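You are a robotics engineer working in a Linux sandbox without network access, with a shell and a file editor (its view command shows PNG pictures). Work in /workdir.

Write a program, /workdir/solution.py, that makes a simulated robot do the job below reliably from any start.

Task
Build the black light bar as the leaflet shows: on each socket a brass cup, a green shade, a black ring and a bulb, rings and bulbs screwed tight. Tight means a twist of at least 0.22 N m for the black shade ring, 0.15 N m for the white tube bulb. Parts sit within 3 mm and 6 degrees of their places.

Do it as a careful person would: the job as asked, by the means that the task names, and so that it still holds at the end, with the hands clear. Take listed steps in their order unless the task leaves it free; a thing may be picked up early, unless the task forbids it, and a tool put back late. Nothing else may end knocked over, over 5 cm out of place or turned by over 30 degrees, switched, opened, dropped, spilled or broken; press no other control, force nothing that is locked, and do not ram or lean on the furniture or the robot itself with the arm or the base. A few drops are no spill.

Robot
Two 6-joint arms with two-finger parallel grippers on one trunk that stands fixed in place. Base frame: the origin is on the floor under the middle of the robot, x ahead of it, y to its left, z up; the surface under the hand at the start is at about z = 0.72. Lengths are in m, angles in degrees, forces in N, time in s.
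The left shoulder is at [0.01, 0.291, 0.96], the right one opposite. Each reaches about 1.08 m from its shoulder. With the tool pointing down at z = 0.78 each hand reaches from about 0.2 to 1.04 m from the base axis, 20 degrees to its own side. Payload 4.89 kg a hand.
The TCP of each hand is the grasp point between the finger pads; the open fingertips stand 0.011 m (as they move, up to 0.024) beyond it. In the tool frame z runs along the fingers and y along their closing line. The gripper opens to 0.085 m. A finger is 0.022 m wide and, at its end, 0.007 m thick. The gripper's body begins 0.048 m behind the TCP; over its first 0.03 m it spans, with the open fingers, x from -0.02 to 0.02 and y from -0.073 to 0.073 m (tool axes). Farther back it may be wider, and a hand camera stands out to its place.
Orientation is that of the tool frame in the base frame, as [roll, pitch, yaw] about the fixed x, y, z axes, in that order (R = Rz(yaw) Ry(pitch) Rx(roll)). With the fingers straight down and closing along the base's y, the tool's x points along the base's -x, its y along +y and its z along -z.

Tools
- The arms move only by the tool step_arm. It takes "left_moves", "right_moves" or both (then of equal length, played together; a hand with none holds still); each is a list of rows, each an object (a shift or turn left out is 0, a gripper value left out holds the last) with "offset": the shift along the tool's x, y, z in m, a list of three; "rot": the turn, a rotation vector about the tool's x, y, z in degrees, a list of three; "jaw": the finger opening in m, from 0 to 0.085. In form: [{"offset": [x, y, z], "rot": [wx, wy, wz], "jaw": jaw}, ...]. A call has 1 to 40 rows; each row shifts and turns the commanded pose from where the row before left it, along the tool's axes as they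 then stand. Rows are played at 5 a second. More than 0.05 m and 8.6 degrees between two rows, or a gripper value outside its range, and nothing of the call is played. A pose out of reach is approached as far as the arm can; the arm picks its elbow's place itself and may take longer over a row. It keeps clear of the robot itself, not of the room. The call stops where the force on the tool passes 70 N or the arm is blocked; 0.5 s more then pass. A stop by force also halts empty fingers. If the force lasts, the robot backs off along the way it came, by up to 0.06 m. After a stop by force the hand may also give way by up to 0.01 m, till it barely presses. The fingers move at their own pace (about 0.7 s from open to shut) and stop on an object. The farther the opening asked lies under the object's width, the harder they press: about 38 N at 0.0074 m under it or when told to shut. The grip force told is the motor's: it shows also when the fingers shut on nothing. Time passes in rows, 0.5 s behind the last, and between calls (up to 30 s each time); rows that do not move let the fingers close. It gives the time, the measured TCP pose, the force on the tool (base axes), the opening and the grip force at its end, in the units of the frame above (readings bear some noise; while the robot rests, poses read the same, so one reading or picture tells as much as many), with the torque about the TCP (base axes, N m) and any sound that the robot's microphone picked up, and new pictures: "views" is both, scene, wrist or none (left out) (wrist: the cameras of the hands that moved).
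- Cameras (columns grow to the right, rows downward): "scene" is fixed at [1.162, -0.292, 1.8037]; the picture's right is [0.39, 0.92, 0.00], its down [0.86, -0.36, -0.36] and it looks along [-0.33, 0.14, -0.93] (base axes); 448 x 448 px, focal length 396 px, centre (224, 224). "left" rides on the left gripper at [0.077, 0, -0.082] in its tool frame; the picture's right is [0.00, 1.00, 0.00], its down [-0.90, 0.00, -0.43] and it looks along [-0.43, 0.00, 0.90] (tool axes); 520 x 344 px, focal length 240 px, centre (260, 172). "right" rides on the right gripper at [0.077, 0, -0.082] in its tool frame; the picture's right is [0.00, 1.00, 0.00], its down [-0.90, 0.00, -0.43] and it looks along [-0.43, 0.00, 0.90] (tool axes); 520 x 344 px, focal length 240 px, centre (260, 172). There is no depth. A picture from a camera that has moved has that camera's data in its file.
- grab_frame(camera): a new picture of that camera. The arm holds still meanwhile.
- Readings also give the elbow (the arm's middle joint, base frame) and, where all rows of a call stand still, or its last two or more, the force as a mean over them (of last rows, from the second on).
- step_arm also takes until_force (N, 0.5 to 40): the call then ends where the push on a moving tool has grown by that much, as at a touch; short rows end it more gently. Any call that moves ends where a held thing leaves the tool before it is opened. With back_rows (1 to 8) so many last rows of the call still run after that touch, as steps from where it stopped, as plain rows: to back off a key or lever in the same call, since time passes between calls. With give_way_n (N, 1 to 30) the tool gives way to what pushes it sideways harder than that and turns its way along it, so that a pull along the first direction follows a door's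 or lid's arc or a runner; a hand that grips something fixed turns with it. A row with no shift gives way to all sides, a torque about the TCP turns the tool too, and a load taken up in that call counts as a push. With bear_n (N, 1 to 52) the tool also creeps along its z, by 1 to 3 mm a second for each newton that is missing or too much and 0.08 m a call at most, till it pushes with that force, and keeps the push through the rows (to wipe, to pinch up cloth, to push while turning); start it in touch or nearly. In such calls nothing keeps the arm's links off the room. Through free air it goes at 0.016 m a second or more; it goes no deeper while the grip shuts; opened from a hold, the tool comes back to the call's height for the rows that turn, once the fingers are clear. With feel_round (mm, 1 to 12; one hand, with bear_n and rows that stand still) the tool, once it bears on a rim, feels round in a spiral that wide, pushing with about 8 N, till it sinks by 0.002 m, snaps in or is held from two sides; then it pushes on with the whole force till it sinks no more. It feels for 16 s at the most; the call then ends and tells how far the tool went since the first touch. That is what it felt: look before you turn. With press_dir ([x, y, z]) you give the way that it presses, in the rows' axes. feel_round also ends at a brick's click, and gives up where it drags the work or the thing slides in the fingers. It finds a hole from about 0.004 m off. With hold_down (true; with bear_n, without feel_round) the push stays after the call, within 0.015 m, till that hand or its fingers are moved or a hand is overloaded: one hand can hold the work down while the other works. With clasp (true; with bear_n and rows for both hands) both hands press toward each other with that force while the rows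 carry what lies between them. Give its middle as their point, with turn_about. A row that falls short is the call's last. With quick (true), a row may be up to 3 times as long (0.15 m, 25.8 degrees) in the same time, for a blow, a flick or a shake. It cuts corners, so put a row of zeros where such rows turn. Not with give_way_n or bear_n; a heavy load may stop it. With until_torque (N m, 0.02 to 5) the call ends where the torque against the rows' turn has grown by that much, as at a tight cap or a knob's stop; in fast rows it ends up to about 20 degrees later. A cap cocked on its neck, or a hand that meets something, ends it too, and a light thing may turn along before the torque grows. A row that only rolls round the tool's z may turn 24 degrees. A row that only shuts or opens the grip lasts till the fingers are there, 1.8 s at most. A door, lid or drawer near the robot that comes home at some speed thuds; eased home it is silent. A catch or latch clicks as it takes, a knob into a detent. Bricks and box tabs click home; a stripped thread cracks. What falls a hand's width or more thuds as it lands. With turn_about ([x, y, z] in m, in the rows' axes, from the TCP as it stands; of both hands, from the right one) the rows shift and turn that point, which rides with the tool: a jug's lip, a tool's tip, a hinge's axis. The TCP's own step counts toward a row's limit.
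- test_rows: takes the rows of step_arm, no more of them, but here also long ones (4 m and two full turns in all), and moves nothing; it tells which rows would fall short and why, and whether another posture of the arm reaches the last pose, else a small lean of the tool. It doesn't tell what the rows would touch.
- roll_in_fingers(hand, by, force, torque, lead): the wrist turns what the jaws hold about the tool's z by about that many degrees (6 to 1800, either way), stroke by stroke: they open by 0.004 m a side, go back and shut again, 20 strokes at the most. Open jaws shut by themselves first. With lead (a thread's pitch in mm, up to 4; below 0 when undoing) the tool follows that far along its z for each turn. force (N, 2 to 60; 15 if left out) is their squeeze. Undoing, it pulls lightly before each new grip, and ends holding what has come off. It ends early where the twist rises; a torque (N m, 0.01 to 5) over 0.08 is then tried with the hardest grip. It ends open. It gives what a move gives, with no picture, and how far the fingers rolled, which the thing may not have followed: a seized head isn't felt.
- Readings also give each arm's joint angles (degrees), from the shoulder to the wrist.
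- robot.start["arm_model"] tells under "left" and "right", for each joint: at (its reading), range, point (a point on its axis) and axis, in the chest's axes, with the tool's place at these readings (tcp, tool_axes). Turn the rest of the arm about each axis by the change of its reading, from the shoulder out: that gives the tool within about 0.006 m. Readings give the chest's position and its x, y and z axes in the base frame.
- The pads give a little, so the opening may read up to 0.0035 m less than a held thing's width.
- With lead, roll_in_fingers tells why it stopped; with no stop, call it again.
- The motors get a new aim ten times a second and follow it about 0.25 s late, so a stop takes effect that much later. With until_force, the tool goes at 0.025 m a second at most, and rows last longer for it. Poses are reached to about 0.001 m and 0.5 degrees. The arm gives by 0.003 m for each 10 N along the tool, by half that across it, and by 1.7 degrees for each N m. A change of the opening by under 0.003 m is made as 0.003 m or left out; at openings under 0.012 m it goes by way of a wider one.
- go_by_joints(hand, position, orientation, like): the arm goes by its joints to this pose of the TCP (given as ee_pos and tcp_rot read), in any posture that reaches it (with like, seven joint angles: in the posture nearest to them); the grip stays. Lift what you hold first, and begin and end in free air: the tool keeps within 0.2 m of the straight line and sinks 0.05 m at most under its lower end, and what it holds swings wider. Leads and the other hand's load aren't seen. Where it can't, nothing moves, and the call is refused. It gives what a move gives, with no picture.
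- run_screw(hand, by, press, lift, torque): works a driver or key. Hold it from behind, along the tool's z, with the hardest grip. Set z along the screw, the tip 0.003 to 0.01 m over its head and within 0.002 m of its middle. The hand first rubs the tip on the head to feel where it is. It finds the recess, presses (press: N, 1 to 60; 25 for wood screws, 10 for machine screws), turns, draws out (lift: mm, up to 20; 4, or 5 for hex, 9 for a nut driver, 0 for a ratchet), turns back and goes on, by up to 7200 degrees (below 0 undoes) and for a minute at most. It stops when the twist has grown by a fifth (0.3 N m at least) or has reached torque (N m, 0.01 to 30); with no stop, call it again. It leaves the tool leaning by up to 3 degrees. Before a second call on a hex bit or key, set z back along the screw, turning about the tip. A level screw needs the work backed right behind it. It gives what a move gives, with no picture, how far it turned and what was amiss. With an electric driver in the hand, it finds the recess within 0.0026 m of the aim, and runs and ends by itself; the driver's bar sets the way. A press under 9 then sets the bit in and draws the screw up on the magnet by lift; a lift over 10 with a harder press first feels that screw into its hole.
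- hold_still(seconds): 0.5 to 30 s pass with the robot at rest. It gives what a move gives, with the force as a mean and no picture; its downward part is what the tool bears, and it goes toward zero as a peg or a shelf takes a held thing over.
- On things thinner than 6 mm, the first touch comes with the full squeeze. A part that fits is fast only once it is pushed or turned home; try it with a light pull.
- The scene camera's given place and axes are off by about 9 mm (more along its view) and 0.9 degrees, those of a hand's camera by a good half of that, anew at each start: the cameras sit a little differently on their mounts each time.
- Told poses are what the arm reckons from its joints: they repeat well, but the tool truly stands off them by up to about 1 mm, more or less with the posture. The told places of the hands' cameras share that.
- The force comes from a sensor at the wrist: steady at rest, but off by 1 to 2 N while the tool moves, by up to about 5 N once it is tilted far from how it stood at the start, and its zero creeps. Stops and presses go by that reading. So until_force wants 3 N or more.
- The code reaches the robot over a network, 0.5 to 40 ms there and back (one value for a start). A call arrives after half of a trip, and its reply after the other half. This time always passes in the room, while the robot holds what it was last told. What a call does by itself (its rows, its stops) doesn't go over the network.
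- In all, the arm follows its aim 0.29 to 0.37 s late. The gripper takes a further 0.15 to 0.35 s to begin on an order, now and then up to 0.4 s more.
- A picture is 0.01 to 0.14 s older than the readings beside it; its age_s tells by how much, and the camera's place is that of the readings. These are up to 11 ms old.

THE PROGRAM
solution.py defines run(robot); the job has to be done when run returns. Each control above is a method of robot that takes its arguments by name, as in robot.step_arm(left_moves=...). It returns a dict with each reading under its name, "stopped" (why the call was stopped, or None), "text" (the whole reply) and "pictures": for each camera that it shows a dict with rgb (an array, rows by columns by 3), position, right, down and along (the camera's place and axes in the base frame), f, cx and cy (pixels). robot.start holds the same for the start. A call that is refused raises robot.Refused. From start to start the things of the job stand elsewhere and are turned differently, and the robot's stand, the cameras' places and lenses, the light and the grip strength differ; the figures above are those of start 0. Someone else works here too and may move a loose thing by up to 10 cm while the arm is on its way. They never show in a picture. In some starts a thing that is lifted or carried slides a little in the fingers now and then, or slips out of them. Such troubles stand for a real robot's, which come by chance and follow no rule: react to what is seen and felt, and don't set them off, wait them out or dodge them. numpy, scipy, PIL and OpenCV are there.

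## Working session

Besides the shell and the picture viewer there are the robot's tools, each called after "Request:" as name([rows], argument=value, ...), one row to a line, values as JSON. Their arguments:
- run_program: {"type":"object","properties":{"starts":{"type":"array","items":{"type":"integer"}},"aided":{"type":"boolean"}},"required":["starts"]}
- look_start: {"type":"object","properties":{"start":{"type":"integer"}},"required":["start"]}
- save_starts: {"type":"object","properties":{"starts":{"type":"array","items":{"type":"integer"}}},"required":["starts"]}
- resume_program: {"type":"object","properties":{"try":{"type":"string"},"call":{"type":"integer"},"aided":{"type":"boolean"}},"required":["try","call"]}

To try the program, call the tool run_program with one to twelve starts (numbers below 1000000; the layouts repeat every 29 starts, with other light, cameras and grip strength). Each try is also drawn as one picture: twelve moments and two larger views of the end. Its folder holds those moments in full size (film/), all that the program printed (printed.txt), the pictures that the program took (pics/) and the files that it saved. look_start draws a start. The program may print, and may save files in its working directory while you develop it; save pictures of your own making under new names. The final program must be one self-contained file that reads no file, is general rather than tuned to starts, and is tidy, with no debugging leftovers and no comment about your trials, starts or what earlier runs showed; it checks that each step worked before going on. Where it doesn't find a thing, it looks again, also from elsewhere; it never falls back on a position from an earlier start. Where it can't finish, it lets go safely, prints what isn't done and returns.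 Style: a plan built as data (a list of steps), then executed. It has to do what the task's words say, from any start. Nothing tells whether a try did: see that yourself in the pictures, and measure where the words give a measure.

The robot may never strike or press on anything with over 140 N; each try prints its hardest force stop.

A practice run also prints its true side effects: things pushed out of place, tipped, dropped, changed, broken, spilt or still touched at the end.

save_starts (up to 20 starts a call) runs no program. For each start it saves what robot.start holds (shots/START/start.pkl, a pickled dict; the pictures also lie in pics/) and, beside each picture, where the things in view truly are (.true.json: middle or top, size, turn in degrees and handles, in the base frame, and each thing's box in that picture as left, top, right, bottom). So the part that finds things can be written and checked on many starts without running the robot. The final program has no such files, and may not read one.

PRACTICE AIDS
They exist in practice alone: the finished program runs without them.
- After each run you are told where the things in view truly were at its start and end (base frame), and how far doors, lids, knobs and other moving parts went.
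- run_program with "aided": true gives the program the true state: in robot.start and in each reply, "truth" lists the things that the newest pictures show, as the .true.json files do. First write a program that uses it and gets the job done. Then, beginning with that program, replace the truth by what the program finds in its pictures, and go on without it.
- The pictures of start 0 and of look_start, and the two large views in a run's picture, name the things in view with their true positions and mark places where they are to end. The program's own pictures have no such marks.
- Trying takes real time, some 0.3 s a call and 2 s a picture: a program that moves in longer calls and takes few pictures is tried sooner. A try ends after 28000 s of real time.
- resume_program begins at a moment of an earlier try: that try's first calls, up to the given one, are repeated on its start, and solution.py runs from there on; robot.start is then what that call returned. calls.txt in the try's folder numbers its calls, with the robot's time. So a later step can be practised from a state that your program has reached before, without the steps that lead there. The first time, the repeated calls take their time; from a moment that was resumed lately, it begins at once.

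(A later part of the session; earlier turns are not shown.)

```bash
cd /workdir && cp solution.py final_v9.py && sed -n 1,560p solution.py
```

```text
"""Build the three-light bar: on every socket a cup, a shade, a ring and a bulb.

The hand cameras, calibrated on the sockets, show where everything is. Grasps and
paths are chosen against a model of the room, parts are seated by feel, and every
step is checked before the next.
Lengths are in metres, angles in degrees, poses are 4x4 matrices in the base frame.
"""

from copy import copy
from dataclasses import dataclass, field
from itertools import combinations, permutations, product
from typing import NamedTuple

import cv2
import numpy as np
from scipy.spatial.transform import Rotation

X, Y, Z = np.eye(3)
TABLE = 0.72
SOCKETS = (-0.15, 0.0, 0.15)
SOCKET_TOP = 0.074
BLOCK_HOLES = (-0.085, 0.0, 0.085)


class Trouble(Exception):
    """A step did not go as planned."""


# --------------------------------------------------------------------------- poses

def unit(vectors):
    return vectors / np.maximum(np.linalg.norm(vectors, axis=-1, keepdims=True), 1e-12)


def frame(axes=np.eye(3), origin=(0.0, 0.0, 0.0)):
    axes, origin = np.asarray(axes, float), np.asarray(origin, float)
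    pose = np.zeros(np.broadcast_shapes(axes.shape[:-2], origin.shape[:-1]) + (4, 4))
    pose[..., :3, :3], pose[..., :3, 3], pose[..., 3, 3] = axes, origin, 1.0
    return pose


def shift(offset):
    return frame(origin=offset)


def turn(axis, degrees):
    return frame(Rotation.from_rotvec(np.multiply.outer(np.radians(degrees), axis)).as_matrix())


def place(pose, points):
    """Points given in the pose's frame, in the outer frame."""
    return np.asarray(points) @ pose[:3, :3].T + pose[:3, 3]


def local(pose, points):
    """Points given in the outer frame, in the pose's frame."""
    return (np.asarray(points) - pose[:3, 3]) @ pose[:3, :3]


def angle(a, b):
    return np.degrees(np.arccos(np.clip(unit(a) @ unit(b), -1.0, 1.0)))


def swing(a, b):
    """The shortest turn that takes direction a to direction b."""
    return turn(unit(np.cross(a, b)), angle(a, b))


def about(point, motion):
    return shift(point) @ motion @ shift(-np.asarray(point))


def gap(a, b):
    """Distance and angle between two poses."""
    turned = Rotation.from_matrix(a[:3, :3].T @ b[:3, :3]).magnitude()
    return np.linalg.norm(a[:3, 3] - b[:3, 3]), np.degrees(turned)


# -------------------------------------------------------------------------- shapes

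# How the inner side of an edge differs from its outer side, as weights on log(r, g, b).
BRIGHT = np.array([1.0, 1.0, 1.0]) / 3
DARK = -BRIGHT
WARM = np.array([0.6, 0.0, -0.6])
EITHER = np.zeros(3)


class Edges(NamedTuple):
    """Points on edges, with the edge's run, its outer side and its colour step."""
    points: np.ndarray
    runs: np.ndarray
    outs: np.ndarray
    cues: np.ndarray

    @staticmethod
    def join(pieces):
        return Edges(*(np.concatenate([np.broadcast_to(p[i], p[0].shape) for p in pieces]) for i in range(4)))

    def only(self, which):
        return Edges(*(column[which] for column in self))


def spokes(angles):
    return np.stack([np.cos(angles), np.sin(angles), np.zeros_like(angles)], -1)


COMPASS = spokes(np.arange(8) * np.pi / 4)


def circle_edges(radius, height, side, cue):
    radial = spokes(np.linspace(0, 2 * np.pi, 48, endpoint=False))
    return radius * radial + height * Z, np.cross(Z, radial), side * radial, cue


class Lathe:
    """A solid of revolution about z; outer runs up its outside, inner back down its inside."""

    CELL = 0.0005

    def __init__(self, outer, inner, cue, circles=(), at=(0, 0, 0)):
        self.outer, self.cue, self.at = np.array(outer, float), cue, np.array(at, float)
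        self.circles = [circle_edges(*circle) for circle in circles]
        section = np.array(list(outer) + list(inner), float)
        self.corner = np.array([-0.02, section[:, 1].min() - 0.03])
        size = np.ceil((section.max(0) + 0.03 - self.corner) / self.CELL).astype(int)
        section[section[:, 0] == 0, 0] = self.corner[0]
        solid = np.zeros(size[::-1], np.uint8)
        cv2.fillPoly(solid, [np.rint((section - self.corner) / self.CELL).astype(np.int32)], 1)
        outside, inside = (cv2.distanceTransform(m, cv2.DIST_L2, cv2.DIST_MASK_PRECISE) for m in (1 - solid, solid))
        self.field = (outside - np.maximum(inside - 1, 0)).T * self.CELL

    def distance(self, points):
        points = points - self.at
        cell = (np.stack([np.hypot(points[..., 0], points[..., 1]), points[..., 2]], -1) - self.corner) / self.CELL
        inside = np.clip(cell, 0, np.array(self.field.shape) - 1)
        index = np.rint(inside).astype(int)
        near, beyond = self.field[index[..., 0], index[..., 1]], np.linalg.norm(cell - inside, axis=-1) * self.CELL
        return np.where(beyond > 0, np.hypot(near + beyond * 0.8, beyond * 0.6), near)

    def edges(self, eye):
        eye = eye - self.at
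        runs = np.diff(self.outer, axis=0)
        normals = np.vstack([(0, -1), unit(runs[:, ::-1] * (1, -1)), (0, 1)])
        pieces = list(self.circles)
        for (radius, height), below, above in zip(self.outer, normals, normals[1:]):
            if below[0] * above[1] > below[1] * above[0]:
                points, along, radial, _ = circle_edges(radius, height, 1, self.cue)
                faces = [n[0] * radial + n[1] * Z for n in (below, above)]
                front = [((eye - points) * face).sum(1) > 0 for face in faces]
                rim = front[0] != front[1]
                pieces.append((points[rim], along[rim], (faces[0] + faces[1])[rim], self.cue))
        bearing, away = np.arctan2(eye[1], eye[0]), max(np.hypot(eye[0], eye[1]), 1e-9)
        for start, run, (out, up) in zip(self.outer, runs, normals[1:]):
            cosine = (start[0] - up / out * (eye[2] - start[1])) / away
            if abs(cosine) < 1:
                count = int(np.hypot(*run) / 0.003) + 1
                rings = start + run * ((np.arange(count) + 0.5) / count)[:, None]
                for radial in spokes(bearing + np.arccos(cosine) * np.array([1, -1])):
                    pieces.append((rings[:, :1] * radial + rings[:, 1:] * Z, run[0] * radial + run[1] * Z,
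                                   out * radial + up * Z, self.cue))
        edges = Edges.join(pieces)
        return edges._replace(points=edges.points + self.at)


class Box:
    """A box; its edges are its outline as seen from the eye, and the circles on its top."""

    def __init__(self, half, pose, cue=None, holes=()):
        self.half, self.pose, self.cue, self.holes = np.array(half, float), pose, cue, holes

    def distance(self, points):
        over = np.abs(local(self.pose, points)) - self.half
        return np.linalg.norm(np.maximum(over, 0), axis=-1) + np.minimum(over.max(-1), 0)

    def edges(self, eye):
        eye, axes = local(self.pose, eye), np.eye(3)
        pieces = [(np.zeros((0, 3)), X, X, EITHER)]
        for run in range(3 if self.cue is not None else 0):
            a, b = axes[run - 1], axes[run - 2]
            along = np.arange(-self.half[run] + 0.006, self.half[run] - 0.005, 0.01)[:, None] * axes[run]
            for one, two in ((a, b), (a, -b), (-a, b), (-a, -b)):
                corner = (one + two) * self.half
                if ((eye - corner) @ one > 0) != ((eye - corner) @ two > 0):
                    pieces.append((corner + along, axes[run], one + two, self.cue))
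        for centre, radius in self.holes:
            points, along, radial, cue = circle_edges(radius, self.half[2], 1, DARK)
            pieces.append(((points + centre)[::3], along[::3], radial[::3], cue))
        points, runs, outs, cues = Edges.join(pieces)
        return Edges(place(self.pose, points), runs @ self.pose[:3, :3].T, outs @ self.pose[:3, :3].T, cues)


def socket_shape(offset):
    return Lathe([(0.019, 0.025), (0.0188, 0.072), (0.018, SOCKET_TOP)],
                 [(0.0138, SOCKET_TOP), (0.0138, 0.052), (0, 0.052), (0, 0.025)],
                 BRIGHT, [(0.0138, SOCKET_TOP, -1, BRIGHT)], at=(offset, 0, 0))


class Kind(NamedTuple):
    """A sort of thing: its solids, its middle's height, its reach from there, its search grid."""
    solids: list
    middle: float
    size: float
    grid: float
    turn_step: float


KINDS = {
    "cup": Kind([Lathe([(0.0265, 0.0008), (0.0266, 0.0243), (0.0253, 0.026)], [(0.0197, 0.026), (0.0197, 0)],
                       WARM, [(0.0197, 0.026, -1, EITHER), (0.0199, 0, -1, WARM)])], 0.013, 0.031, 0.0035, 15),
    "shade": Kind([Lathe([(0.038, 0), (0.052, 0.008), (0.0607, 0.02), (0.0626, 0.03), (0.0625, 0.043)],
                         [(0.06, 0.044), (0.06, 0.031), (0.057, 0.021), (0.049, 0.01), (0.037, 0.003),
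                          (0.02, 0.003), (0.02, 0)],
                         EITHER, [(0.0598, 0.044, 1, BRIGHT), (0.0201, 0.0025, -1, BRIGHT)])], 0.022, 0.067, 0.007, 15),
    "ring": Kind([Lathe([(0.0272, 0.0005), (0.0272, 0.0154)], [(0.0192, 0.016), (0.0192, 0)],
                        DARK, [(0.0271, 0.0154, 1, EITHER), (0.0192, 0.0158, -1, EITHER), (0.0193, 0.0002, -1, DARK)])],
                 0.008, 0.029, 0.0035, 15),
    "bulb": Kind([Lathe([(0.009, 0.0012), (0.0126, 0.005), (0.0128, 0.024), (0.0138, 0.028), (0.0225, 0.046),
                         (0.0225, 0.087), (0.0154, 0.098), (0.0086, 0.1025)], [(0, 0.103), (0, 0)],
                        BRIGHT)], 0.0515, 0.054, 0.007, 18),
    "bar": Kind([Box((0.21, 0.05, 0.0125), shift((0, 0, 0.0125)))] + [socket_shape(s) for s in SOCKETS],
                0.037, 0.22, 0.008, 4),
    "socket": Kind([socket_shape(0)], 0.05, 0.032, 0.0035, 360),
    "block": Kind([Box((0.125, 0.03, 0.012), shift((0, 0, 0.012)), WARM, [((h, 0, 0), 0.014) for h in BLOCK_HOLES])],
                  0.012, 0.13, 0.01, 6),
    "leaflet": Kind([Box((0.21, 0.151, 0.002), shift((0, -0.022, 0.133)) @ turn(X, 60.6), BRIGHT),
                     Box((0.21, 0.096, 0.002), shift((0, 0, 0.002))),
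                     Box((0.14, 0.04, 0.08), shift((0, 0.05, 0.08)))], 0.133, 0.27, 0.016, 6),
}


@dataclass(eq=False)
class Thing:
    """A thing in the room. Its pose is at the middle of its foot, with z along its axis."""
    kind: str
    pose: np.ndarray
    proven: bool = False                        # whether a hand's camera has shown it well
    socket: int = None                          # the socket that it is on
    seated: bool = False                        # whether it sits there as it should
    refused: set = field(default_factory=set)   # the sockets whose thread doesn't take it
    rolled: float = 0.0                         # how far it has been screwed
    tight: bool = False

    @property
    def axis(self):
        return self.pose[:3, 2]

    @property
    def middle(self):
        return place(self.pose, KINDS[self.kind].middle * Z)

    @property
    def dim(self):
        """Whether it is a black ring on the table, whose edges are too faint to know it by."""
        return self.kind == "ring" and self.middle[2] < TABLE + 0.03

    def distance(self, points):
        points = local(self.pose, points)
        return np.min([solid.distance(points) for solid in KINDS[self.kind].solids], axis=0)

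    def edges(self, eye):
        """The edges that show from the eye, their outs square to the line of sight."""
        points, runs, outs, cues = Edges.join([s.edges(local(self.pose, eye)) for s in KINDS[self.kind].solids])
        points, runs, outs = place(self.pose, points), runs @ self.pose[:3, :3].T, outs @ self.pose[:3, :3].T
        across = unit(np.cross(runs, points - eye))
        if self.kind == "bulb" and self.pose[2, 3] > TABLE + 0.035:     # it may stand before a shade that is whiter
            cues = 0 * cues
        return Edges(points, runs, across * np.sign((across * outs).sum(1))[:, None], cues)

    def balls(self):
        """Centres and radii of balls that cover a part."""
        if self.kind == "bulb":
            heights, radii = np.array([(0.012, 0.015), (0.032, 0.018), (0.05, 0.023), (0.066, 0.023), (0.081, 0.024)]).T
            return place(self.pose, heights[:, None] * Z), radii
        bands = {"cup": [(0.021, 0.006, 0.008), (0.021, 0.02, 0.008)], "ring": [(0.021, 0.008, 0.009)],
                 "shade": [(0.032, 0.009, 0.011), (0.048, 0.019, 0.012), (0.054, 0.036, 0.011)]}[self.kind]
        radial = spokes(np.linspace(0, 2 * np.pi, 14, endpoint=False))
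        centres = np.concatenate([r * radial + h * Z for r, h, _ in bands])
        return place(self.pose, centres), np.repeat([b[2] for b in bands], len(radial))


def lying(kind):
    """The pose of a part that lies on its side on the table, with its middle over the origin."""
    height, tilt = {"bulb": (0.022, 93), "cup": (0.027, 90), "ring": (0.027, 90)}[kind]
    return shift((0, 0, TABLE + height)) @ turn(Y, tilt) @ shift(-KINDS[kind].middle * Z)


STANDING = shift(TABLE * Z)


def yawed(kind, rest, span=360):
    return turn(Z, np.arange(0.0, span, KINDS[kind].turn_step)) @ rest


def usual_rests(kind):
    """The poses in which a thing is laid out on the table."""
    if kind in ("block", "leaflet"):
        return yawed(kind, STANDING, 180 if kind == "block" else 360)
    return yawed(kind, lying(kind)) if kind == "bulb" else STANDING[None]


def slants(kind):
    """Poses at every slant in which a part may stay when it has fallen onto something, a little over the table."""
    tilts = {"shade": (0, 20, 40), "bulb": (68, 90, 112)}.get(kind, (0, 25, 47, 68, 90))
    step = 18 if kind == "bulb" else 26
    axes = [turn(Z, yaw) @ turn(Y, tilt) for tilt in tilts
            for yaw in np.linspace(0, 360, int(360 / step * np.sin(np.radians(tilt))) + 1, endpoint=False)]
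    return shift((TABLE + 0.035) * Z) @ np.array(axes) @ shift(-KINDS[kind].middle * Z)


# ----------------------------------------------------------------------- arm model

def finger_tip(jaw):
    """How far the fingertips stand beyond the TCP at this opening."""
    return np.sqrt(0.0571 ** 2 - (jaw / 2 - 0.005) ** 2) - 0.0325


def hand_balls(jaw):
    """Balls that cover the hand, in the tool frame: x, y, z, radius and the room that each needs."""
    face, tip = jaw / 2, finger_tip(jaw)
    finger = [(x, face + 0.0037, tip - back, 0.0037, 0.0012) for x in (-0.008, 0, 0.008) for back in (0.003, 0.011)]
    finger += [(x, face + 0.007, tip - 0.019, 0.0075, 0.0015) for x in (-0.005, 0.005)]
    finger += [(0, face + 0.011, tip - 0.033, 0.013, 0.002), (0, face + 0.015, tip - 0.05, 0.018, 0.0012),
               (0, 0.036 + 0.2 * jaw, -0.064, 0.021, 0.005), (0, 0.02, -0.069, 0.021, 0.002),
               (0, 0.038, -0.088, 0.026, 0.006)]
    body = [(0, 0, z, 0.042, 0.008) for z in (-0.105, -0.135, -0.17, -0.205)]
    lug = [(-0.04, 0, -0.098, 0.026, 0.004), (-0.035, 0, -0.125, 0.026, 0.004)]
    camera = [(0.077, 0, -0.092, 0.028, 0.006), (0.05, 0, -0.11, 0.018, 0.006)]
    return np.array(finger + [(x, -y, z, r, m) for x, y, z, r, m in finger] + body + lug + camera)


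class Arm:
    """Kinematics of one arm, elbow up. The left arm is the mirror image of the right one."""

    UPPER, FORE, INSET, LINK, REACH = 0.425, 0.392, 0.134, 0.1, 0.242
    LOW = np.array([-60, -80, 8, -40, 22, -171])
    HIGH = np.array([100, 100, 156, 235, 158, 171])
    PARKED = np.array([-30.0, -28.0, 120.0, 92.0, 90.0, -30.0])
    LONG_LINKS = 15     # so many of its balls cover the upper arm and the forearm

    def __init__(self, side, base):
        self.side, self.base = side, np.array(base, float)
        self.mirror = np.array([1.0, -1.0 if side == "left" else 1.0, 1.0])

    def joints(self, poses):
        """Joint angles for tool poses; a pose that is out of reach gives angles out of range."""
        axes = poses[..., :3, :3] * np.outer(self.mirror, self.mirror)
        x, z = axes[..., 0], axes[..., 2]
        wrist = (poses[..., :3, 3] - self.base) * self.mirror - self.REACH * z
        inset = np.minimum(self.INSET / np.hypot(wrist[..., 0], wrist[..., 1]), 1)
        q1 = np.arctan2(wrist[..., 1], wrist[..., 0]) - np.arcsin(inset)
        ahead = spokes(q1)
        inward = np.cross(Z, ahead)
        link = unit(np.cross(z, inward))
        end = wrist - self.LINK * link
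        out, up = (end * ahead).sum(-1), end[..., 2]
        bend = (out ** 2 + up ** 2 - self.UPPER ** 2 - self.FORE ** 2) / (2 * self.UPPER * self.FORE)
        q3 = np.where(inset < 1, np.arccos(np.clip(bend, -1, 1)), np.pi)
        q2 = np.arctan2(out, up) - np.arctan2(self.FORE * np.sin(q3), self.UPPER + self.FORE * np.cos(q3))
        q4 = q2 + q3 + np.arctan2(link[..., 2], (link * ahead).sum(-1))
        q5 = np.arccos(np.clip((z * inward).sum(-1), -1, 1))
        q6 = np.arctan2((np.cross(x, link) * z).sum(-1), -(link * x).sum(-1))
        return np.degrees(np.stack([q1, q2, q3, q4, q5, q6], -1))

    def skeleton(self, joints):
        """Tool poses, and the elbow, the forearm's end, the arm's inward side and the wrist link."""
        q1, q2, q3, q4, q5, q6 = (np.radians(joints[..., i, None]) for i in range(6))
        ahead = spokes(q1[..., 0])
        inward = np.cross(Z, ahead)
        elbow = self.UPPER * (np.sin(q2) * ahead + np.cos(q2) * Z)
        end = elbow + self.FORE * (np.sin(q2 + q3) * ahead + np.cos(q2 + q3) * Z)
        link = np.cos(q4 - q2 - q3) * ahead + np.sin(q4 - q2 - q3) * Z
        z = np.cos(q5) * inward + np.sin(q5) * np.cross(inward, link)
        x = -np.cos(q6) * link - np.sin(q6) * np.cross(z, link)
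        tcp = end + self.INSET * inward + self.LINK * link + self.REACH * z
        m = self.mirror
        axes = np.stack([x, np.cross(z, x), z], -1) * np.outer(m, m)
        return frame(axes, self.base + tcp * m), self.base + elbow * m, self.base + end * m, inward * m, link * m

    def tool(self, joints):
        return self.skeleton(joints)[0]

    def in_range(self, joints):
        return ((joints >= self.LOW) & (joints <= self.HIGH)).all(-1)

    def balls(self, joints, hand):
        """Balls round arm and hand: their centres and their radii with the room they need; and the hand's room."""
        tool, elbow, end, inward, link = self.skeleton(joints)
        wrist = end + self.INSET * inward
        upper = [(0.4, 0.054, 0), (0.55, 0.054, 0), (0.7, 0.054, 0), (0.85, 0.054, 0.016), (0.97, 0.059, 0.023)]
        fore = [(0.14, 0.044, 0.018), (0.26, 0.044, 0.008)] + [(t, 0.044, 0) for t in (0.38, 0.5, 0.62, 0.74, 0.86)]
        arm = [(self.base + (elbow - self.base) * t + 0.138 * inward, *size) for t, *size in upper]
        arm += [(elbow + inward * v, 0.059, 0.011) for v in (0.02, 0.085)]
        arm += [(elbow + (end - elbow) * t + 0.007 * inward, *size) for t, *size in fore]
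        arm += [(end + inward * v, 0.048, bulge) for v, bulge in ((-0.013, 0.006), (0.025, 0.017), (0.09, 0.008))]
        arm += [(wrist + link * d, 0.047, 0.008) for d in (-0.015, 0.045, 0.1)]
        arm += [(wrist + link * self.LINK - 0.02 * tool[..., :3, 2], 0.046, 0.006)]
        carried = np.einsum("...ij,nj->...ni", tool[..., :3, :3], hand[:, :3]) + tool[..., None, :3, 3]
        links = np.stack([ball[0] for ball in arm], -2)
        radii, bulges = np.array([ball[1:] for ball in arm]).T      # the housings touch farther out than the tubes
        large = hand[:, 3] > 0.01
        apart = np.linalg.norm(carried[..., large, None, :] - links[..., None, :self.LONG_LINKS, :], axis=-1)
        own = (apart - hand[large, 3, None] - radii[:self.LONG_LINKS]).min((-1, -2)) - 0.02
        return np.concatenate([links, carried], -2), np.r_[radii + bulges + 0.004, hand[:, 3] + hand[:, 4]], own


class Room:
    """What is known of the room: the things on the table, the places to keep out of, and spots of bare table."""

    SQUEEZE = 0.003     # so much of the room that a ball needs may be given up, at a cost

    def __init__(self, arms):
        self.arms = arms
        self.things, self.bounds, self.spots = [], [], np.zeros((0, 3))
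        self.doubt = 0.02       # how far off their places may be, as long as the cameras aren't calibrated
        self.hitches = []       # tool poses on the way to which a hand met something unforeseen
        self.stand = [Box((0.15, 0.7, 0.4), shift((0.06, 0, 0.41))), Box((0.07, 0.04, 0.6), shift((0.03, 0, 1.4)))]
        self.idle = {a.side: [b.balls(b.PARKED, hand_balls(0.085))[:2] for b in arms if b is not a][0] for a in arms}

    def all(self, kind):
        return [thing for thing in self.things if thing.kind == kind]

    def without(self, thing):
        return [other for other in self.things if other is not thing]

    def loose(self, kind):
        return [thing for thing in self.all(kind) if not thing.seated]

    def seated(self, kind):
        return [thing for thing in self.all(kind) if thing.seated]

    def on_table(self):
        return [thing for thing in self.things if thing.kind in PARTS and thing.socket is None]

    def in_the_way(self, part):
        """Whether a part is on a socket, or touches the bar or what is built on it."""
        centres, radii = part.balls()
        built = [thing for thing in self.things if thing.kind == "bar" or thing.socket is not None]
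        return part in built or any((thing.distance(centres) < radii + 0.001).any() for thing in built)

    def open_to(self, part):
        """The sockets that still need such a part and have not refused this one."""
        taken = {other.socket for other in self.all(part.kind) if other is not part}
        free = [socket for socket in range(len(SOCKETS)) if socket not in taken]
        return [socket for socket in free if socket not in part.refused] or free

    def note_refusal(self, part):
        """Its socket's thread doesn't take this part; if that leaves it no socket, earlier verdicts are doubted."""
        part.refused.add(part.socket)
        if part.refused.issuperset(self.open_to(part)):
            part.refused = {part.socket}

    @property
    def bar(self):
        return self.all("bar")[0]

    def seat(self, socket, height):
        """The upright pose on a socket's axis, this high over the table."""
        return self.bar.pose @ shift((SOCKETS[socket], 0, height))

    def move_bar(self, pose):
        """Put the bar somewhere else, with all that is on it."""
        motion = pose @ np.linalg.inv(self.bar.pose)
        for thing in self.things:
            if thing.kind == "bar" or thing.socket is not None:
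                thing.pose = motion @ thing.pose

    def space(self, centres, radii, without=()):
        """The room left around balls, as far as 0.03 m."""
        room = np.minimum(centres[..., 2] - TABLE - radii, 0.03)
        radii = np.broadcast_to(radii, room.shape)
        for box in self.bounds:
            room = np.minimum(room, box.distance(centres) - radii)
        for thing in self.things:
            if thing not in without:
                near = np.abs(centres - thing.middle).max(-1) < KINDS[thing.kind].size + radii + 0.03
                if near.any():
                    room[near] = np.minimum(room[near], thing.distance(centres[near]) - radii[near])
        return room

    def clearance(self, arm, joints, hand, without=()):
        """The least room around an arm in each of these postures; below zero where it would touch."""
        centres, radii, own = arm.balls(joints, hand)
        room = self.space(centres, radii + self.doubt, without).min(-1)
        bulky = radii > 0.03
        centres, radii = centres[..., bulky, :], radii[bulky]
        for box in self.stand:
            room = np.minimum(room, (box.distance(centres) - radii).min(-1))
        others, other_radii = self.idle[arm.side]
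        others, other_radii = others[other_radii > 0.03], other_radii[other_radii > 0.03]
        squares = (centres ** 2).sum(-1)[..., None] + (others ** 2).sum(-1) - 2 * centres @ others.T
        apart = np.sqrt(np.maximum(squares, 0)) - radii[:, None] - other_radii
        return np.minimum(np.minimum(room, own), apart.min((-1, -2)) - 0.01)

    def strain(self, arm, tracks, hand, without=()):
        """How awkward it is to pass through each row of tool poses; infinite where it can't be done."""
        joints = arm.joints(tracks)
        cost = np.full(len(tracks), np.inf)
        room, able = np.ones(tracks.shape[:2]), arm.in_range(joints).all(-1)
        for stage in range(tracks.shape[1]):
            if able.any():
                room[able, stage] = self.clearance(arm, joints[able, stage], hand, without)
                able &= room[:, stage] > -self.SQUEEZE
        q = joints[able]
        posture = (np.maximum(35 - q[..., 2], 0) / 25 + np.maximum(q[..., 2] - 140, 0) / 25
                   + np.maximum(np.abs(q[..., 4] - 90) - 35, 0) / 25 + (np.abs(q[..., 5]) / 170) ** 2 * 0.4)
        hemmed_in = np.maximum(1 - room[able, -1] / 0.014, 0)       # at the last pose, from which the arm travels on
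        squeezed = np.maximum(-room[able].min(-1) / self.SQUEEZE, 0)
        cost[able] = posture.max(-1) + self.tightness(arm, q, hand, without) + 2 * hemmed_in + 3 * squeezed
        for hitch in self.hitches:
            cost += 3 * (np.abs(tracks - hitch) * (1, 1, 1, 12) < 0.35).all((-1, -2)).any(-1)
        return cost

    def tightness(self, arm, joints, hand, without):
        """A cost that grows as anything but the table comes near the arm or the hand."""
        if not len(joints):
            return 0.0
        centres, radii, _ = arm.balls(joints[:, 0], hand)
        room = self.space(centres, radii, without)
        by_table = (radii < 0.02) & (np.abs(room - (centres[..., 2] - TABLE - radii)) < 1e-9)
        wanted = np.where(radii > 0.03, 0.03, 0.008)
        return 2 * (np.maximum(1 - np.where(by_table, 1, room) / wanted, 0) ** 2).max(-1)

    def passable(self, arm, start, end, hand, without, spare):
        """Whether the straight way in joint space keeps clear, with this much room to spare away from its ends."""
        way = np.linspace(start, end, int(np.abs(end - start).max() / 1.5) + 3)
        room = self.clearance(arm, way, hand, without)
        travel = np.linalg.norm(np.diff(arm.tool(way)[:, :3, 3], axis=0), axis=1)
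        gone = np.r_[0, np.cumsum(travel)]
        need = np.minimum(np.minimum(room[0] + 0.1 * gone, room[-1] + 0.1 * (gone[-1] - gone)) - 0.002, spare)
        return bool((room >= need).all())

    def route(self, arm, start, end, hand, without=()):
        """Joint postures that lead from start to end, by the lowest free way that is found."""
        def stops(joints):
            tool = arm.tool(joints)
            back = unit((arm.base - tool[:3, 3]) * (1, 1, 0))
            sides = [back * way for way in (0, 0.04, 0.1, 0.2, -0.03)]
            sides += [np.cross(Z, back) * way for way in (-0.03, 0.03)]
            moves = [(up, side) for up in (0.025, 0.05, 0.08, 0.12, 0.18, 0.26) for side in sides]
            vias = arm.joints(shift([up * Z + side for up, side in moves]) @ tool)
            costs = np.array([up + 0.7 * np.linalg.norm(side) for up, side in moves])[arm.in_range(vias)]
            vias = vias[arm.in_range(vias)]
            roomy = self.clearance(arm, vias, hand, without) > 0.011 if len(vias) else []
            return [(0.0, joints)] + list(zip(costs[roomy], vias[roomy]))

        known = {}

        def free(a, b, spare):
            key = (a.tobytes(), b.tobytes(), spare)
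            if key not in known:
                known[key] = a is b or self.passable(arm, a, b, hand, without, spare)
            return known[key]

        if free(start, end, 0.012):
            return [start, end]
        pairs = [(c + d, a, b) for (c, a), (d, b) in product(stops(start), stops(end))]
        pairs.sort(key=lambda pair: pair[0])
        upright = [[np.array([q1, -5, 85, 80, 90, (start[5] + end[5]) / 2])] for q1 in ((start[0] + end[0]) / 2, 10)]
        for spare, middle, (_, a, b) in product((0.012, 0.001), [[], *upright], pairs):
            way = [a, *middle, b]
```

```bash
cd /workdir && sed -n 561,1100p solution.py
```

```text
            if free(start, a, spare) and free(b, end, spare) and all(free(p, q, 0.012) for p, q in zip(way, way[1:])):
                return [start, *way, end]
        raise Trouble(f"no free way for the {arm.side} arm")


# ------------------------------------------------------------------ grasp planning

class Part(NamedTuple):
    """How a part is held and where it ends. Heights are those of its foot over the table."""
    width: float        # across the grip
    set_down: float     # where it comes to rest when put on its socket
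    home: float         # where it is when the job is done
    pitch: float = 0.0  # of its thread, in mm
    twist: float = 0.0  # that it is tightened with, in N m

    @property
    def thread(self):
        """The turn that takes it from where it is set down to where it is home."""
        return (self.set_down - self.home) / self.pitch * 360_000


PARTS = {
    "cup": Part(0.054, 0.025, 0.025),
    "shade": Part(0.005, 0.051, 0.051),
    "ring": Part(0.0545, 0.063, 0.054, 3.0, 0.42),
    "bulb": Part(0.045, 0.0625, 0.0525, 3.6, 0.32),
}
SLEEVES = ("cup", "ring")                    # plain tubes, which may fall over and roll
SCREWING = {"ring": 0.0075, "bulb": 0.054}   # the fingertips' height over the part's foot
BULB_BASE = 0.026                            # the width of a bulb's screw base
BULB_GLASS = 0.064                           # the middle of its glass, over its foot
WALL_GRIP = 0.0435                           # how much narrower a cup or a ring is when held by its wall
GRIP_SLACK = 0.0038                          # how far the opening may differ from the width of what it holds
SEAT_SLACK = 0.005                           # how far a height that is seen or felt may be off
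STROKE_START = -60                           # the wrist's roll where screwing begins
STAGING = 2.5                                # what a stop on the table is reckoned to cost
HOVER = 0.085
SPINS = turn(Z, np.arange(0, 360, 6.0))


class Grasp(NamedTuple):
    pose: np.ndarray    # of the tool, in the part's frame
    width: float        # of what is between the fingers
    opening: float      # on the way there
    cost: float
    sets: bool          # whether a part that is held so can be set on a socket


def grip_pose(width, pitch, height, depth, side=0.0):
    """The tool, pitched about its closing line, with its fingertips this far past a point of the part."""
    return shift((0, side, height)) @ turn(Y, 180 + pitch) @ shift((depth - finger_tip(width)) * Z)


def grasps(kind, pose):
    """The ways to hold a part that rests in this pose, best first, each good at any spin about its axis."""
    part, upright, found = PARTS[kind], pose[2, 2] > 0.8, []

    def add(cost, *grip, width=part.width):
        held = grip_pose(width, *grip)
        for play, extra in ((0.0155, 0.0), (0.008, 0.6))[:1 if kind == "shade" else 2]:
            found.append(Grasp(held, width, width + play, cost + extra, held[2, 2] < -0.4 and width == part.width))

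    if kind == "shade":
        for pitch, side in product((0, -12, 12, -24, 24), (0.061, -0.061)):
            add(abs(pitch) / 20, pitch, 0.037, 0.009, side)
    elif upright and kind == "bulb":
        for pitch in (36, -36, 43, -43, 50, -50, 57):       # steep enough to lay it down with
            add((abs(pitch) - 36) / 50, pitch, 0.072, 0.011)
    elif upright:
        for pitch in range(-42, 43, 7):
            lean, depth = np.radians(abs(pitch)), 0.0075 if abs(pitch) > 25 else 0.014 if kind == "cup" else 0.009
            tips = 0.0052 if kind == "cup" else 0.0032
            add((pitch / 25) ** 2 + abs(pitch) / 50, pitch, tips + depth * np.cos(lean) + 0.011 * np.sin(lean), depth)
        for pitch, sign in product((9, 18, *range(27, 46, 3)), (1, -1)):    # by the rim or the wall, for reach or room
            rim = sign * pitch, 2 * KINDS[kind].middle, 0.005 if pitch > 25 else 0.008
            add(pitch / 10 + 1, *rim)
            for side in (0.0215, -0.0215):
                add(pitch / 10 + 4, *rim, side, width=part.width - WALL_GRIP)
    else:
        pitches = (36, 43, 50, 57, 64, 72, 81, 90, 102, 114, 124, 133, 142)
        for pitch, sign, depth in product(pitches, (1, -1), (0.011, 0.0045)):
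            cost = 0.3 * (sign < 0) + 0.8 * (depth < 0.01)
            if kind == "bulb":
                add(cost, sign * pitch, 0.068, depth)
                add(cost + 0.3, sign * pitch, 0.056, depth)
                add(cost + 0.9, sign * pitch, 0.078, depth)
                add(cost + 2.0, sign * pitch, 0.013, depth, width=BULB_BASE)
            else:
                add(cost, sign * pitch, KINDS[kind].middle, depth)
                add(cost + 0.3, sign * pitch, KINDS[kind].middle + 0.008, depth)    # this leaves room to stand it up
    return sorted(found, key=lambda grasp: grasp.cost)


def way_out(tools):
    """The steepest way up that keeps a part between the fingers."""
    closing = tools[..., :3, 1]
    return unit(Z - closing * closing[..., 2:])


def table_tracks(tools):
    """Tool poses on the way between a part on the table and the hover over it."""
    return np.stack([shift(way_out(tools) * rise) @ tools for rise in (0, 0.02, 0.045, HOVER)], 1)


def socket_tracks(kind, tools):
    """Tool poses on the way between a part set down on its socket and the hover over it."""
    top = SOCKET_TOP - PARTS[kind].set_down + 0.015
    return np.stack([shift(rise * Z) @ tools for rise in (0, top / 2, top)], 1)


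def release_opening(kind):
    return PARTS[kind].width + 0.009


class Move(NamedTuple):
    """One carry: who takes what how, and where the tool is at the pick and at the set-down."""
    cost: float
    arm: Arm
    thing: Thing
    grasp: Grasp
    pick: np.ndarray
    drop: np.ndarray
    socket: int = None


def cheapest(moves):
    return min((move for move in moves if move and np.isfinite(move.cost)), key=lambda move: move.cost, default=None)


class Planner:
    """Chooses carries and screwing postures that are in reach and clear of everything."""

    def __init__(self, room):
        self.room = room

    def picks(self, arm, poses, grasp, without):
        """For each pose of a part on the table: the cost of taking it with this grasp, and the tool's pose."""
        tools = poses[:, None] @ SPINS @ grasp.pose
        able = (tools[..., 2, 2] < -0.5) & (np.abs(tools[..., 2, 1]) < 0.62)
        cost = np.where(able, 5 * tools[..., 2, 1] ** 2, np.inf)
        cost[able] += self.room.strain(arm, table_tracks(tools[able]), hand_balls(grasp.opening), without)
        best = np.arange(len(poses)), cost.argmin(1)
        return cost[best] + grasp.cost, tools[best]

    def pick(self, arm, thing, grasp):
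        cost, tools = self.picks(arm, thing.pose[None], grasp, (thing,))
        return cost[0], tools[0]

    def set_on(self, arm, thing, hold, socket, like=None):
        """The cost and the tool's pose for setting a part on a socket, the tool being at hold in the part's frame."""
        tools = self.room.seat(socket, PARTS[thing.kind].set_down) @ SPINS @ hold
        hand = hand_balls(release_opening(thing.kind))
        cost = self.room.strain(arm, socket_tracks(thing.kind, tools), hand, (thing,))
        if like is not None:
            cost += np.array([gap(like, tool)[1] for tool in tools]) / 60
        return cost.min(), tools[cost.argmin()]

    def best_socket(self, arm, thing, hold, sockets):
        """Of these sockets the easiest, the tool's pose there, and the mean cost of all; None if none is in reach."""
        options = [(*self.set_on(arm, thing, hold, socket), socket) for socket in sockets]
        cost, drop, socket = min(options, key=lambda option: option[0], default=(np.inf, None, None))
        if np.isfinite(cost):
            return socket, drop, max(cost, np.mean([min(option[0], 2 * STAGING) for option in options]))
        return None

    def direct(self, thing, sockets):
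        """The best single carry of a part to one of these sockets, with a grasp that suits the others too; or None."""
        best = None
        for grasp in grasps(thing.kind, thing.pose):
            if best and grasp.cost > best.cost:
                break
            for arm in self.room.arms if grasp.sets else ():
                taking, pick = self.pick(arm, thing, grasp)
                goal = np.isfinite(taking) and self.best_socket(arm, thing, grasp.pose, sockets)
                if goal:
                    socket, drop, setting = goal
                    best = cheapest([best, Move(taking + setting, arm, thing, grasp, pick, drop, socket)])
        return best

    def free_rests(self, thing, count=40):
        """Poses in which a part could rest on open places of the table."""
        spots, others = self.room.spots, self.room.without(thing) + self.room.bounds
        room = np.min([other.distance(spots + (TABLE + 0.015) * Z) for other in others], axis=0)
        chosen = []
        for index in np.argsort(-room):
            if room[index] > KINDS[thing.kind].size + 0.01 and len(chosen) < count:
                if all(np.linalg.norm(spots[index] - spot) > 0.055 for spot in chosen):
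                    chosen.append(spots[index])
        return (shift(np.reshape(chosen, (-1, 1, 3))) @ usual_rests(thing.kind)).reshape(-1, 4, 4)

    def onward(self, thing, rests, sockets):
        """What it would cost to bring a part from each of these resting poses to one of the sockets."""
        cost = np.full(len(rests), np.inf)
        for arm in self.room.arms if len(rests) else ():
            ways = [(self.best_socket(arm, thing, grasp.pose, sockets), grasp) for grasp in grasps(thing.kind, rests[0])
                    if grasp.sets and grasp.cost < 0.7]
            ways = [(goal[2], grasp) for goal, grasp in ways if goal]
            for setting, grasp in sorted(ways, key=lambda way: way[0] + way[1].cost)[:4]:
                cost = np.minimum(cost, setting + self.picks(arm, rests, grasp, (thing,))[0])
        return cost

    def aside(self, thing, sockets=(), later=None):
        """The best carry of a part to another place on the table, from where it can later go to one of the sockets."""
        rests, moves = self.free_rests(thing), []
        extra = np.linalg.norm(rests[:, :3, 3] - thing.middle, axis=1)
        if sockets:
            extra += (later or self).onward(thing, rests, sockets)
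        best = np.argsort(extra)[:min(np.isfinite(extra).sum(), 150)]
        for arm in self.room.arms if len(best) else ():
            ways = [(*self.pick(arm, thing, grasp), grasp) for grasp in grasps(thing.kind, thing.pose)]
            for taking, pick, grasp in sorted(ways, key=lambda way: way[0])[:8]:
                if np.isfinite(taking):
                    cost, drops = self.picks(arm, rests[best], grasp, (thing,))
                    cost += extra[best] - grasp.cost
                    moves.append(Move(STAGING + taking + cost.min(), arm, thing, grasp, pick, drops[cost.argmin()]))
        return cheapest(moves)

    def choose_top(self, part):
        """Cups and rings are alike at both ends, so one that has fallen over is taken by the end that is easier."""
        def cost(pose):
            part.pose, sockets = pose, self.room.open_to(part)
            move = self.direct(part, sockets) or self.aside(part, sockets)
            return move.cost if move else np.inf

        if part.kind in SLEEVES and part.socket is None and part.axis[2] < 0.8:
            part.pose = min(part.pose, part.pose @ about(KINDS[part.kind].middle * Z, turn(X, 180)), key=cost)

    def shared_out(self, parts, sockets):
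        """Share the parts out among the sockets at the least cost: each with its socket and its carry, if any."""
        moves = {(part, socket): self.direct(part, [socket]) for part in parts for socket in sockets}
        cost = {key: min(move.cost, 2 * STAGING) if move else 2 * STAGING for key, move in moves.items()}
        order = min(permutations(sockets, len(parts)), key=lambda order: sum(cost[key] for key in zip(parts, order)))
        return [(part, [socket], moves[part, socket]) for part, socket in zip(parts, order)]

    def next_move(self, kind):
        """The next carry that brings a part of this kind nearer to a socket. One that is in the way comes first."""
        room = self.room
        parts = [part for part in room.loose(kind) if room.in_the_way(part)][:1] or room.loose(kind)
        if not parts:
            raise Trouble(f"a {kind} is missing")
        for part in parts:
            self.choose_top(part)
        if kind == "bulb":      # which socket's thread takes a bulb shows only when it is set in
            options = [(part, room.open_to(part), self.direct(part, room.open_to(part))) for part in parts]
        else:
            options = self.shared_out(parts, room.open_to(parts[0]))
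        for part, sockets, move in sorted(options, key=lambda option: option[2].cost if option[2] else np.inf):
            if not move or move.cost > STAGING + 1:
                move = cheapest([move, self.aside(part, sockets)])
            if move:
                return move
        move = cheapest(self.aside(other) for other in room.on_table()
                        if any(0 < np.linalg.norm(other.middle - part.middle) < 0.12 for part in parts))
        if not move:
            raise Trouble(f"no {kind} can be reached")
        return move

    def early_move(self):
        """A carry that takes a part from where the shades, once they are on, would bar the way to it; or None."""
        room = copy(self.room)
        room.things = [thing for thing in room.things if thing.kind != "shade"]
        room.things += [Thing("shade", room.seat(socket, PARTS["shade"].home)) for socket in range(len(SOCKETS))]
        later, parts = Planner(room), room.loose("ring") + room.loose("bulb")
        for part in parts:
            cost = np.inf
            for grasp, arm in product(grasps(part.kind, part.pose), room.arms):
                if cost > STAGING:
                    cost = min(cost, later.picks(arm, part.pose[None], grasp, parts)[0][0] - grasp.cost / 2)
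            move = self.aside(part, [1], later) if cost > STAGING else None
            if move and move.cost < cost + 2 * STAGING:
                return move
        return None

    def over_socket(self, thing):
        """The arm and the tool's pose for screwing a part: along its axis, or leaning a little to gain reach."""
        part, height, options = PARTS[thing.kind], thing.pose[2, 3] - self.room.bar.pose[2, 3], []
        for arm in self.room.arms:
            hand = hand_balls(part.width + 0.008)
            tool = self.room.seat(thing.socket, height) @ grip_pose(part.width, 0, SCREWING[thing.kind], 0)
            outward = unit((tool[:3, 3] - arm.base) * (1, 1, 0))
            for lean in (0, 1.5, 3, 4.5, 6):
                tools = about(tool[:3, 3], turn(np.cross(outward, Z), lean)) @ tool @ SPINS
                tracks = np.stack([shift(rise * Z) @ tools for rise in (part.home - height, 0, 0.035)], 1)
                joints = arm.joints(tracks)
                if arm.in_range(joints).all(-1).any():
                    roll = joints[:, 0, 5]
                    cost = self.room.strain(arm, tracks[np.abs(roll) < 130], hand, (thing,)).max()
                    options.append((cost + lean / 2, arm, tools[np.abs(roll - STROKE_START).argmin()]))
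        cost, arm, tool = min(options, key=lambda option: option[0], default=(np.inf, None, None))
        if not np.isfinite(cost):
            raise Trouble(f"the {thing.kind} on socket {thing.socket + 1} can't be reached from above")
        return arm, tool

    def kept(self, move, before):
        """The same carry for a part that has turned out to be a little off its former pose, or None if it won't do."""
        thing, hand = move.thing, hand_balls(move.grasp.opening)
        pick = thing.pose @ np.linalg.inv(before) @ move.pick
        strain = self.room.strain(move.arm, table_tracks(pick[None]), hand, (thing,))[0]
        return move._replace(pick=pick) if strain < move.cost + 1 else None

    def set_down(self, arm, thing, holds):
        """The tool's pose for laying a held part on the table near by, by the first of these holds that allows it."""
        rests = self.free_rests(thing)
        for grasp in holds:
            cost, tools = self.picks(arm, rests, grasp, (thing,))
            if np.isfinite(cost).any():
                return tools[(cost + 3 * np.linalg.norm(rests[:, :3, 3] - thing.middle, axis=1)).argmin()]
        raise Trouble(f"there is no place to put the {thing.kind} down")

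    def viewpoints(self, hand, target, distance):
        """Tool poses, well clear of everything, from which a hand's camera looks at a point; and their costs."""
        leans = np.array([turn(Y, 180 + pitch) @ turn(X, roll) for pitch in (-20, 0, 20, 40) for roll in (-20, 0, 20)])
        tools = (SPINS[::3, None] @ leans).reshape(-1, 4, 4)
        tools = shift(target - tools[:, :3, :3] @ place(hand.camera, distance * Z)) @ tools
        tools = tools[(tools @ hand.camera)[:, 2, 2] < -0.72]
        cost = self.room.strain(hand.arm, tools[:, None], hand.balls())
        tools, cost = tools[np.isfinite(cost)], cost[np.isfinite(cost)]
        roomy = self.room.clearance(hand.arm, hand.arm.joints(tools), hand.balls()) > 0.029
        return tools[roomy], cost[roomy]

    def vantage(self, hands, target, distance=0.3, unlike=None):
        """The hand and the tool's pose for an easy slanting view of a point, unlike the given view; or None."""
        views = []
        for hand in hands:
            for tool, cost in zip(*self.viewpoints(hand, target, distance)):
                sight = (tool @ hand.camera)[:3, 2]
                cost += abs(angle(sight, -Z) - 25) / 40 - (angle(sight, target - unlike.eye) / 40 if unlike else 0)
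                views.append((cost, hand, tool))
        return min(views, key=lambda view: view[0])[1:] if views else None

    def calibration_views(self, hand):
        """Tool poses that show the sockets from near and far, and from directions as different as may be."""
        tops = np.array([self.room.seat(socket, SOCKET_TOP + 0.003)[:3, 3] for socket in range(len(SOCKETS))])
        chosen = []
        for socket, distance in ((0, 0.2), (2, 0.2), (1, 0.2), (0, 0.32), (2, 0.32), (1, 0.32), (1, 0.26)):
            tools, cost = self.viewpoints(hand, tops[socket], distance)
            hidden = np.array([(~hand.sight(tool).shows(tops, self.room.all("leaflet"))).sum() for tool in tools])
            novelty = np.array([min([gap(other, tool)[1] for other in chosen] + [90]) for tool in tools])
            if (hidden < 2).any():
                chosen.append(tools[np.where(hidden < 2, np.sqrt(novelty) - cost - hidden, -np.inf).argmax()])
        return sorted(chosen, key=lambda tool: hand.arm.joints(tool)[5])

    def peek(self, hand, hover, merit):
        """Of the free poses round about the hover, the one that has the most merit and isn't far off."""
        steps = product((0.03, 0.06, 0.09), (0.01, 0.04, 0.07), COMPASS)
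        tools = shift([away * way + up * Z for away, up, way in steps]) @ hover
        joints = hand.arm.joints(tools)
        able = hand.arm.in_range(joints)
        able[able] = self.room.clearance(hand.arm, joints[able], hand.balls(), (hand.held,)) > 0.008
        return max(tools[able], key=lambda tool: merit(tool) - 2 * gap(tool, hover)[0], default=hover)

    def part_view(self, hand, hover, thing):
        """The hover over a part or, if the fingers hide much of the part there, a pose near it."""
        def merit(tool):
            return hand.sight(tool).share(thing, self.room.things)

        tool = self.peek(hand, hover, merit)
        return tool if merit(hover) < 0.7 * merit(tool) else hover

    def socket_view(self, hand, hover, socket):
        """A pose near the hover from which the camera sees the socket past the part in the hand."""
        def merit(tool):
            held = Thing(hand.held.kind, tool @ np.linalg.inv(hand.hold))
            return hand.sight(tool).shows(rim, others + [held], 0.002).mean()

        rim = place(self.room.seat(socket, SOCKET_TOP), 0.019 * spokes(np.arange(12) * np.pi / 6))
        others = [thing for thing in self.room.without(hand.held) if thing.kind != "bar"]
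        return self.peek(hand, hover, merit)


# -------------------------------------------------------------------------- vision

# Agreements between a thing and a picture: worth a closer look, there, well fitted, and beyond doubt.
LIKELY, SEEN, GOOD, SURE = 0.36, 0.48, 0.62, 0.74
SIGHT = 0.95    # the depth up to which things are sought in a picture


@dataclass(eq=False)
class Mount:
    """How a camera truly sits, in the frame in which it is told to sit."""
    pose: np.ndarray

    @property
    def middle(self):
        return np.zeros(3)


class Match(NamedTuple):
    """Edge points of a thing, in its own frame, and the lines in a picture on which they were seen."""
    view: "View"
    thing: Thing
    points: np.ndarray
    pixels: np.ndarray
    normals: np.ndarray
    weights: np.ndarray

    def misses(self):
        return ((self.view.pixels(place(self.thing.pose, self.points)) - self.pixels) * self.normals).sum(1)


class View:
    """A picture, the camera that took it, and balls round the parts of the robot that may be in the way."""

    def __init__(self, picture, mount, shields):
        self.told = frame(np.stack([picture[name] for name in ("right", "down", "along")], 1), picture["position"])
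        self.mount, self.shields = mount, shields
        self.focal, self.centre = picture["f"], np.array([picture["cx"], picture["cy"]]) - 0.5
        self.rgb = cv2.GaussianBlur(np.asarray(picture["rgb"], np.float32), (0, 0), 0.6)

    @property
    def pose(self):
        return self.told @ self.mount.pose

    @property
    def eye(self):
        return self.pose[:3, 3]

    def pixels(self, points):
        seen = local(self.pose, points)
        return seen[..., :2] / np.maximum(seen[..., 2:], 1e-3) * self.focal + self.centre

    def scale(self, point):
        """Pixels to the metre at a point."""
        return self.focal / max(local(self.pose, point)[2], 0.03)

    def close_to(self, thing):
        return self.scale(thing.middle) > 600

    def sample(self, image, pixels):
        return cv2.remap(image, pixels.astype(np.float32), None, cv2.INTER_LINEAR, borderMode=cv2.BORDER_REPLICATE)

    def frames(self, pixels):
        return ((pixels > 2) & (pixels < np.array(self.rgb.shape[1::-1]) - 3)).all(-1)

    def shows(self, points, things, margin=-0.0004):
        """Which points are in the picture and hidden neither by the robot nor by one of the things."""
        free = self.frames(self.pixels(points))
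        away = np.linalg.norm(points - self.eye, axis=1)
        rays = (points - self.eye) / away[:, None]
        screens = [(*self.shields, None)] + [(thing.middle[None], KINDS[thing.kind].size, thing) for thing in things]
        for centres, radii, solid in screens:
            along = rays @ (centres - self.eye).T
            beside = ((centres - self.eye) ** 2).sum(1) - along ** 2
            if solid is None:
                free &= ~((beside < (radii + margin) ** 2) & (along > 0) & (along < away[:, None])).any(1)
                continue
            crossing = np.flatnonzero(free & (beside[:, 0] < (radii + margin) ** 2) & (along[:, 0] - radii < away))
            depths = np.clip(along[crossing] + np.linspace(-radii, radii, 90), 0, away[crossing, None] - 0.002)
            free[crossing] = solid.distance(self.eye + depths[..., None] * rays[crossing, None]).min(1) > margin
        return free

    def edges(self, thing, things):
        edges = thing.edges(self.eye)
        return edges.only(self.shows(edges.points, {thing, *things}))

    def share(self, thing, things):
        """The share of a thing's edges that the picture has in it."""
        return len(self.edges(thing, things).points) / len(thing.edges(self.eye).points)

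    def match(self, thing, things, reach):
        """Seek each visible edge point of a thing this many pixels to either side of where it should be."""
        points, runs, outs, cues = self.edges(thing, things)
        if not len(points):
            return Match(self, thing, points, np.zeros((0, 2)), np.zeros((0, 2)), np.zeros(0))
        pixels = self.pixels(points)
        normals = unit(self.pixels(points + 1e-4 * runs) - pixels)[:, ::-1] * (1, -1)
        normals *= np.sign(((self.pixels(points + 1e-4 * outs) - pixels) * normals).sum(1))[:, None]
        offsets = np.arange(-reach - 1.5, reach + 1.6, 0.5)
        across = pixels[:, None] + offsets[:, None] * normals[:, None]
        along = normals[:, None, ::-1] * (1, -1)
        profile = sum(self.sample(self.rgb, across + side * along) for side in (-1, 0, 1)) / 3
        step = (profile[:, :-4] - profile[:, 4:]) / (profile.mean((1, 2), keepdims=True) + 12)
        step = np.where(cues.any(1)[:, None], np.einsum("nmc,nc->nm", step, cues), np.abs(step).mean(2))
        before, here, after, offsets = step[:, :-2], step[:, 1:-1], step[:, 2:], offsets[3:-3]
        peaks = np.where((here >= before) & (here > after), here, 0)
        best = np.arange(len(points)), (np.tanh(peaks / 0.4) * np.exp(-(offsets / reach) ** 2 / 2)).argmax(1)
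        fine = (before - after)[best] / np.minimum(4 * (before + after - 2 * here)[best], -1e-6)
        found = pixels + (offsets[best[1]] + np.clip(fine, -0.25, 0.25))[:, None] * normals
        weights = np.clip((peaks[best] - 0.03) / 0.12, 0, 1)
        return Match(self, thing, local(thing.pose, points), found, normals, weights)

    def agreement(self, thing, things, least=0.25):
        """The share of a thing's visible edges that the picture bears out; lower where less than the least share shows.

        A dim thing is judged by its shading as well or, from afar, by that alone."""
        shares = [self.likeness(thing, things, np.zeros((1, 3)))[0]] if thing.dim else []
        if not thing.dim or self.close_to(thing):
            match = self.match(thing, things, 2)
            slack = max(0.8, 0.0009 * self.scale(thing.middle))
            borne = np.minimum(2 * match.weights, 1) * np.exp(-(match.misses() / slack) ** 2 / 2)
            shares.append(borne.sum() / max(len(borne), least * len(thing.edges(self.eye).points)))
        return float(np.mean(shares))

    def shading(self, thing):
        """Points on and around a black thing, and how dark each is, as a log, for three amounts of gloss on its top."""
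        size, ahead = KINDS[thing.kind].size, unit(thing.middle - self.eye)
        disc = patch((0, 0), 1.5 * size, size / 8)
        disc = disc[np.linalg.norm(disc, axis=1) < 1.5 * size]
        rays = unit(place(shift(thing.middle) @ swing(Z, ahead), disc) - self.eye)
        depths = np.linalg.norm(thing.middle - self.eye) + np.linspace(-size, size, 60)
        along = self.eye + depths[:, None] * rays[:, None]
        inside = thing.distance(along) < 0.0003
        hit, surface = inside.any(1), along[np.arange(len(rays)), inside.argmax(1)]
        lit = hit & (thing.distance(surface + 0.002 * Z) > 0.0007)
        ground = self.eye + rays * (TABLE - self.eye[2]) / np.minimum(rays[:, 2:], -0.1)
        beside = np.maximum(np.linalg.norm((ground - thing.middle)[:, :2], axis=1) - 0.8 * size, 0)
        shade = np.where(hit, 1.5, 0.75 * np.exp(-beside / 0.008))
        return np.where(hit[:, None], surface, ground), np.where(lit[:, None], (0.1, 0.35, 0.7), shade[:, None])

    def likeness(self, thing, things, offsets, thin=1):
        """How much the picture is like the shading of a black thing shifted by each of the offsets, from 0 to 1."""
        points, tones = (column[::thin] for column in self.shading(thing))
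        if things:
            shown = self.shows(points, [other for other in things if other is not thing], 0.006)
            if shown.mean() < 0.4 or not (tones[shown, -1] > 0.4).any():
                return np.zeros(len(offsets))
            points, tones = points[shown], tones[shown]
        pixels = self.pixels(points + offsets[:, None])
        logs = np.log(self.sample(self.rgb, pixels) + 8)
        slopes = np.linalg.qr(np.c_[np.ones(len(tones)), pixels[0]])[0]
        light, shades = (rows - rows @ slopes @ slopes.T for rows in (logs.mean(2), tones.T))
        contrast = -light @ shades.T / (shades ** 2).sum(1)
        explained = ((unit(light) @ unit(shades).T) ** 2 * np.clip(contrast / 0.5, 0, 1)).max(1)
        warmth = (logs[..., 0] - logs[..., 2])[:, tones[:, -1] > 0.4].mean(1)
        return explained * np.clip((0.3 - warmth) / 0.15, 0, 1) * self.frames(pixels).mean(1)

    def softened(self, kind, point):
        """The log of the picture, as blurred as suits a search for this kind of thing near a point."""
        blur = 0.3 * KINDS[kind].grid * self.focal / np.linalg.norm(self.eye - point)
        return np.log(cv2.GaussianBlur(self.rgb, (0, 0), max(0.3, blur)) + 12)

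    def contrast(self, logs, edges, grid, offsets):
        """How much these edges stand out, give or take a step of the grid, when shifted by each of the offsets."""
        if not len(edges.points):
            return np.zeros(len(offsets))
        edges = edges.only(np.linspace(0, len(edges.points) - 1, 48).astype(int))
        inner, outer = (self.pixels(edges.points + side * grid * edges.outs + offsets[:, None]) for side in (-0.8, 0.8))
        step = self.sample(logs, inner) - self.sample(logs, outer)
        step = np.where(edges.cues.any(1), np.einsum("snc,nc->sn", step, edges.cues), np.abs(step.sum(2)) / 5)
        return (np.tanh(step / 0.2) * self.frames(outer)).mean(1)
```

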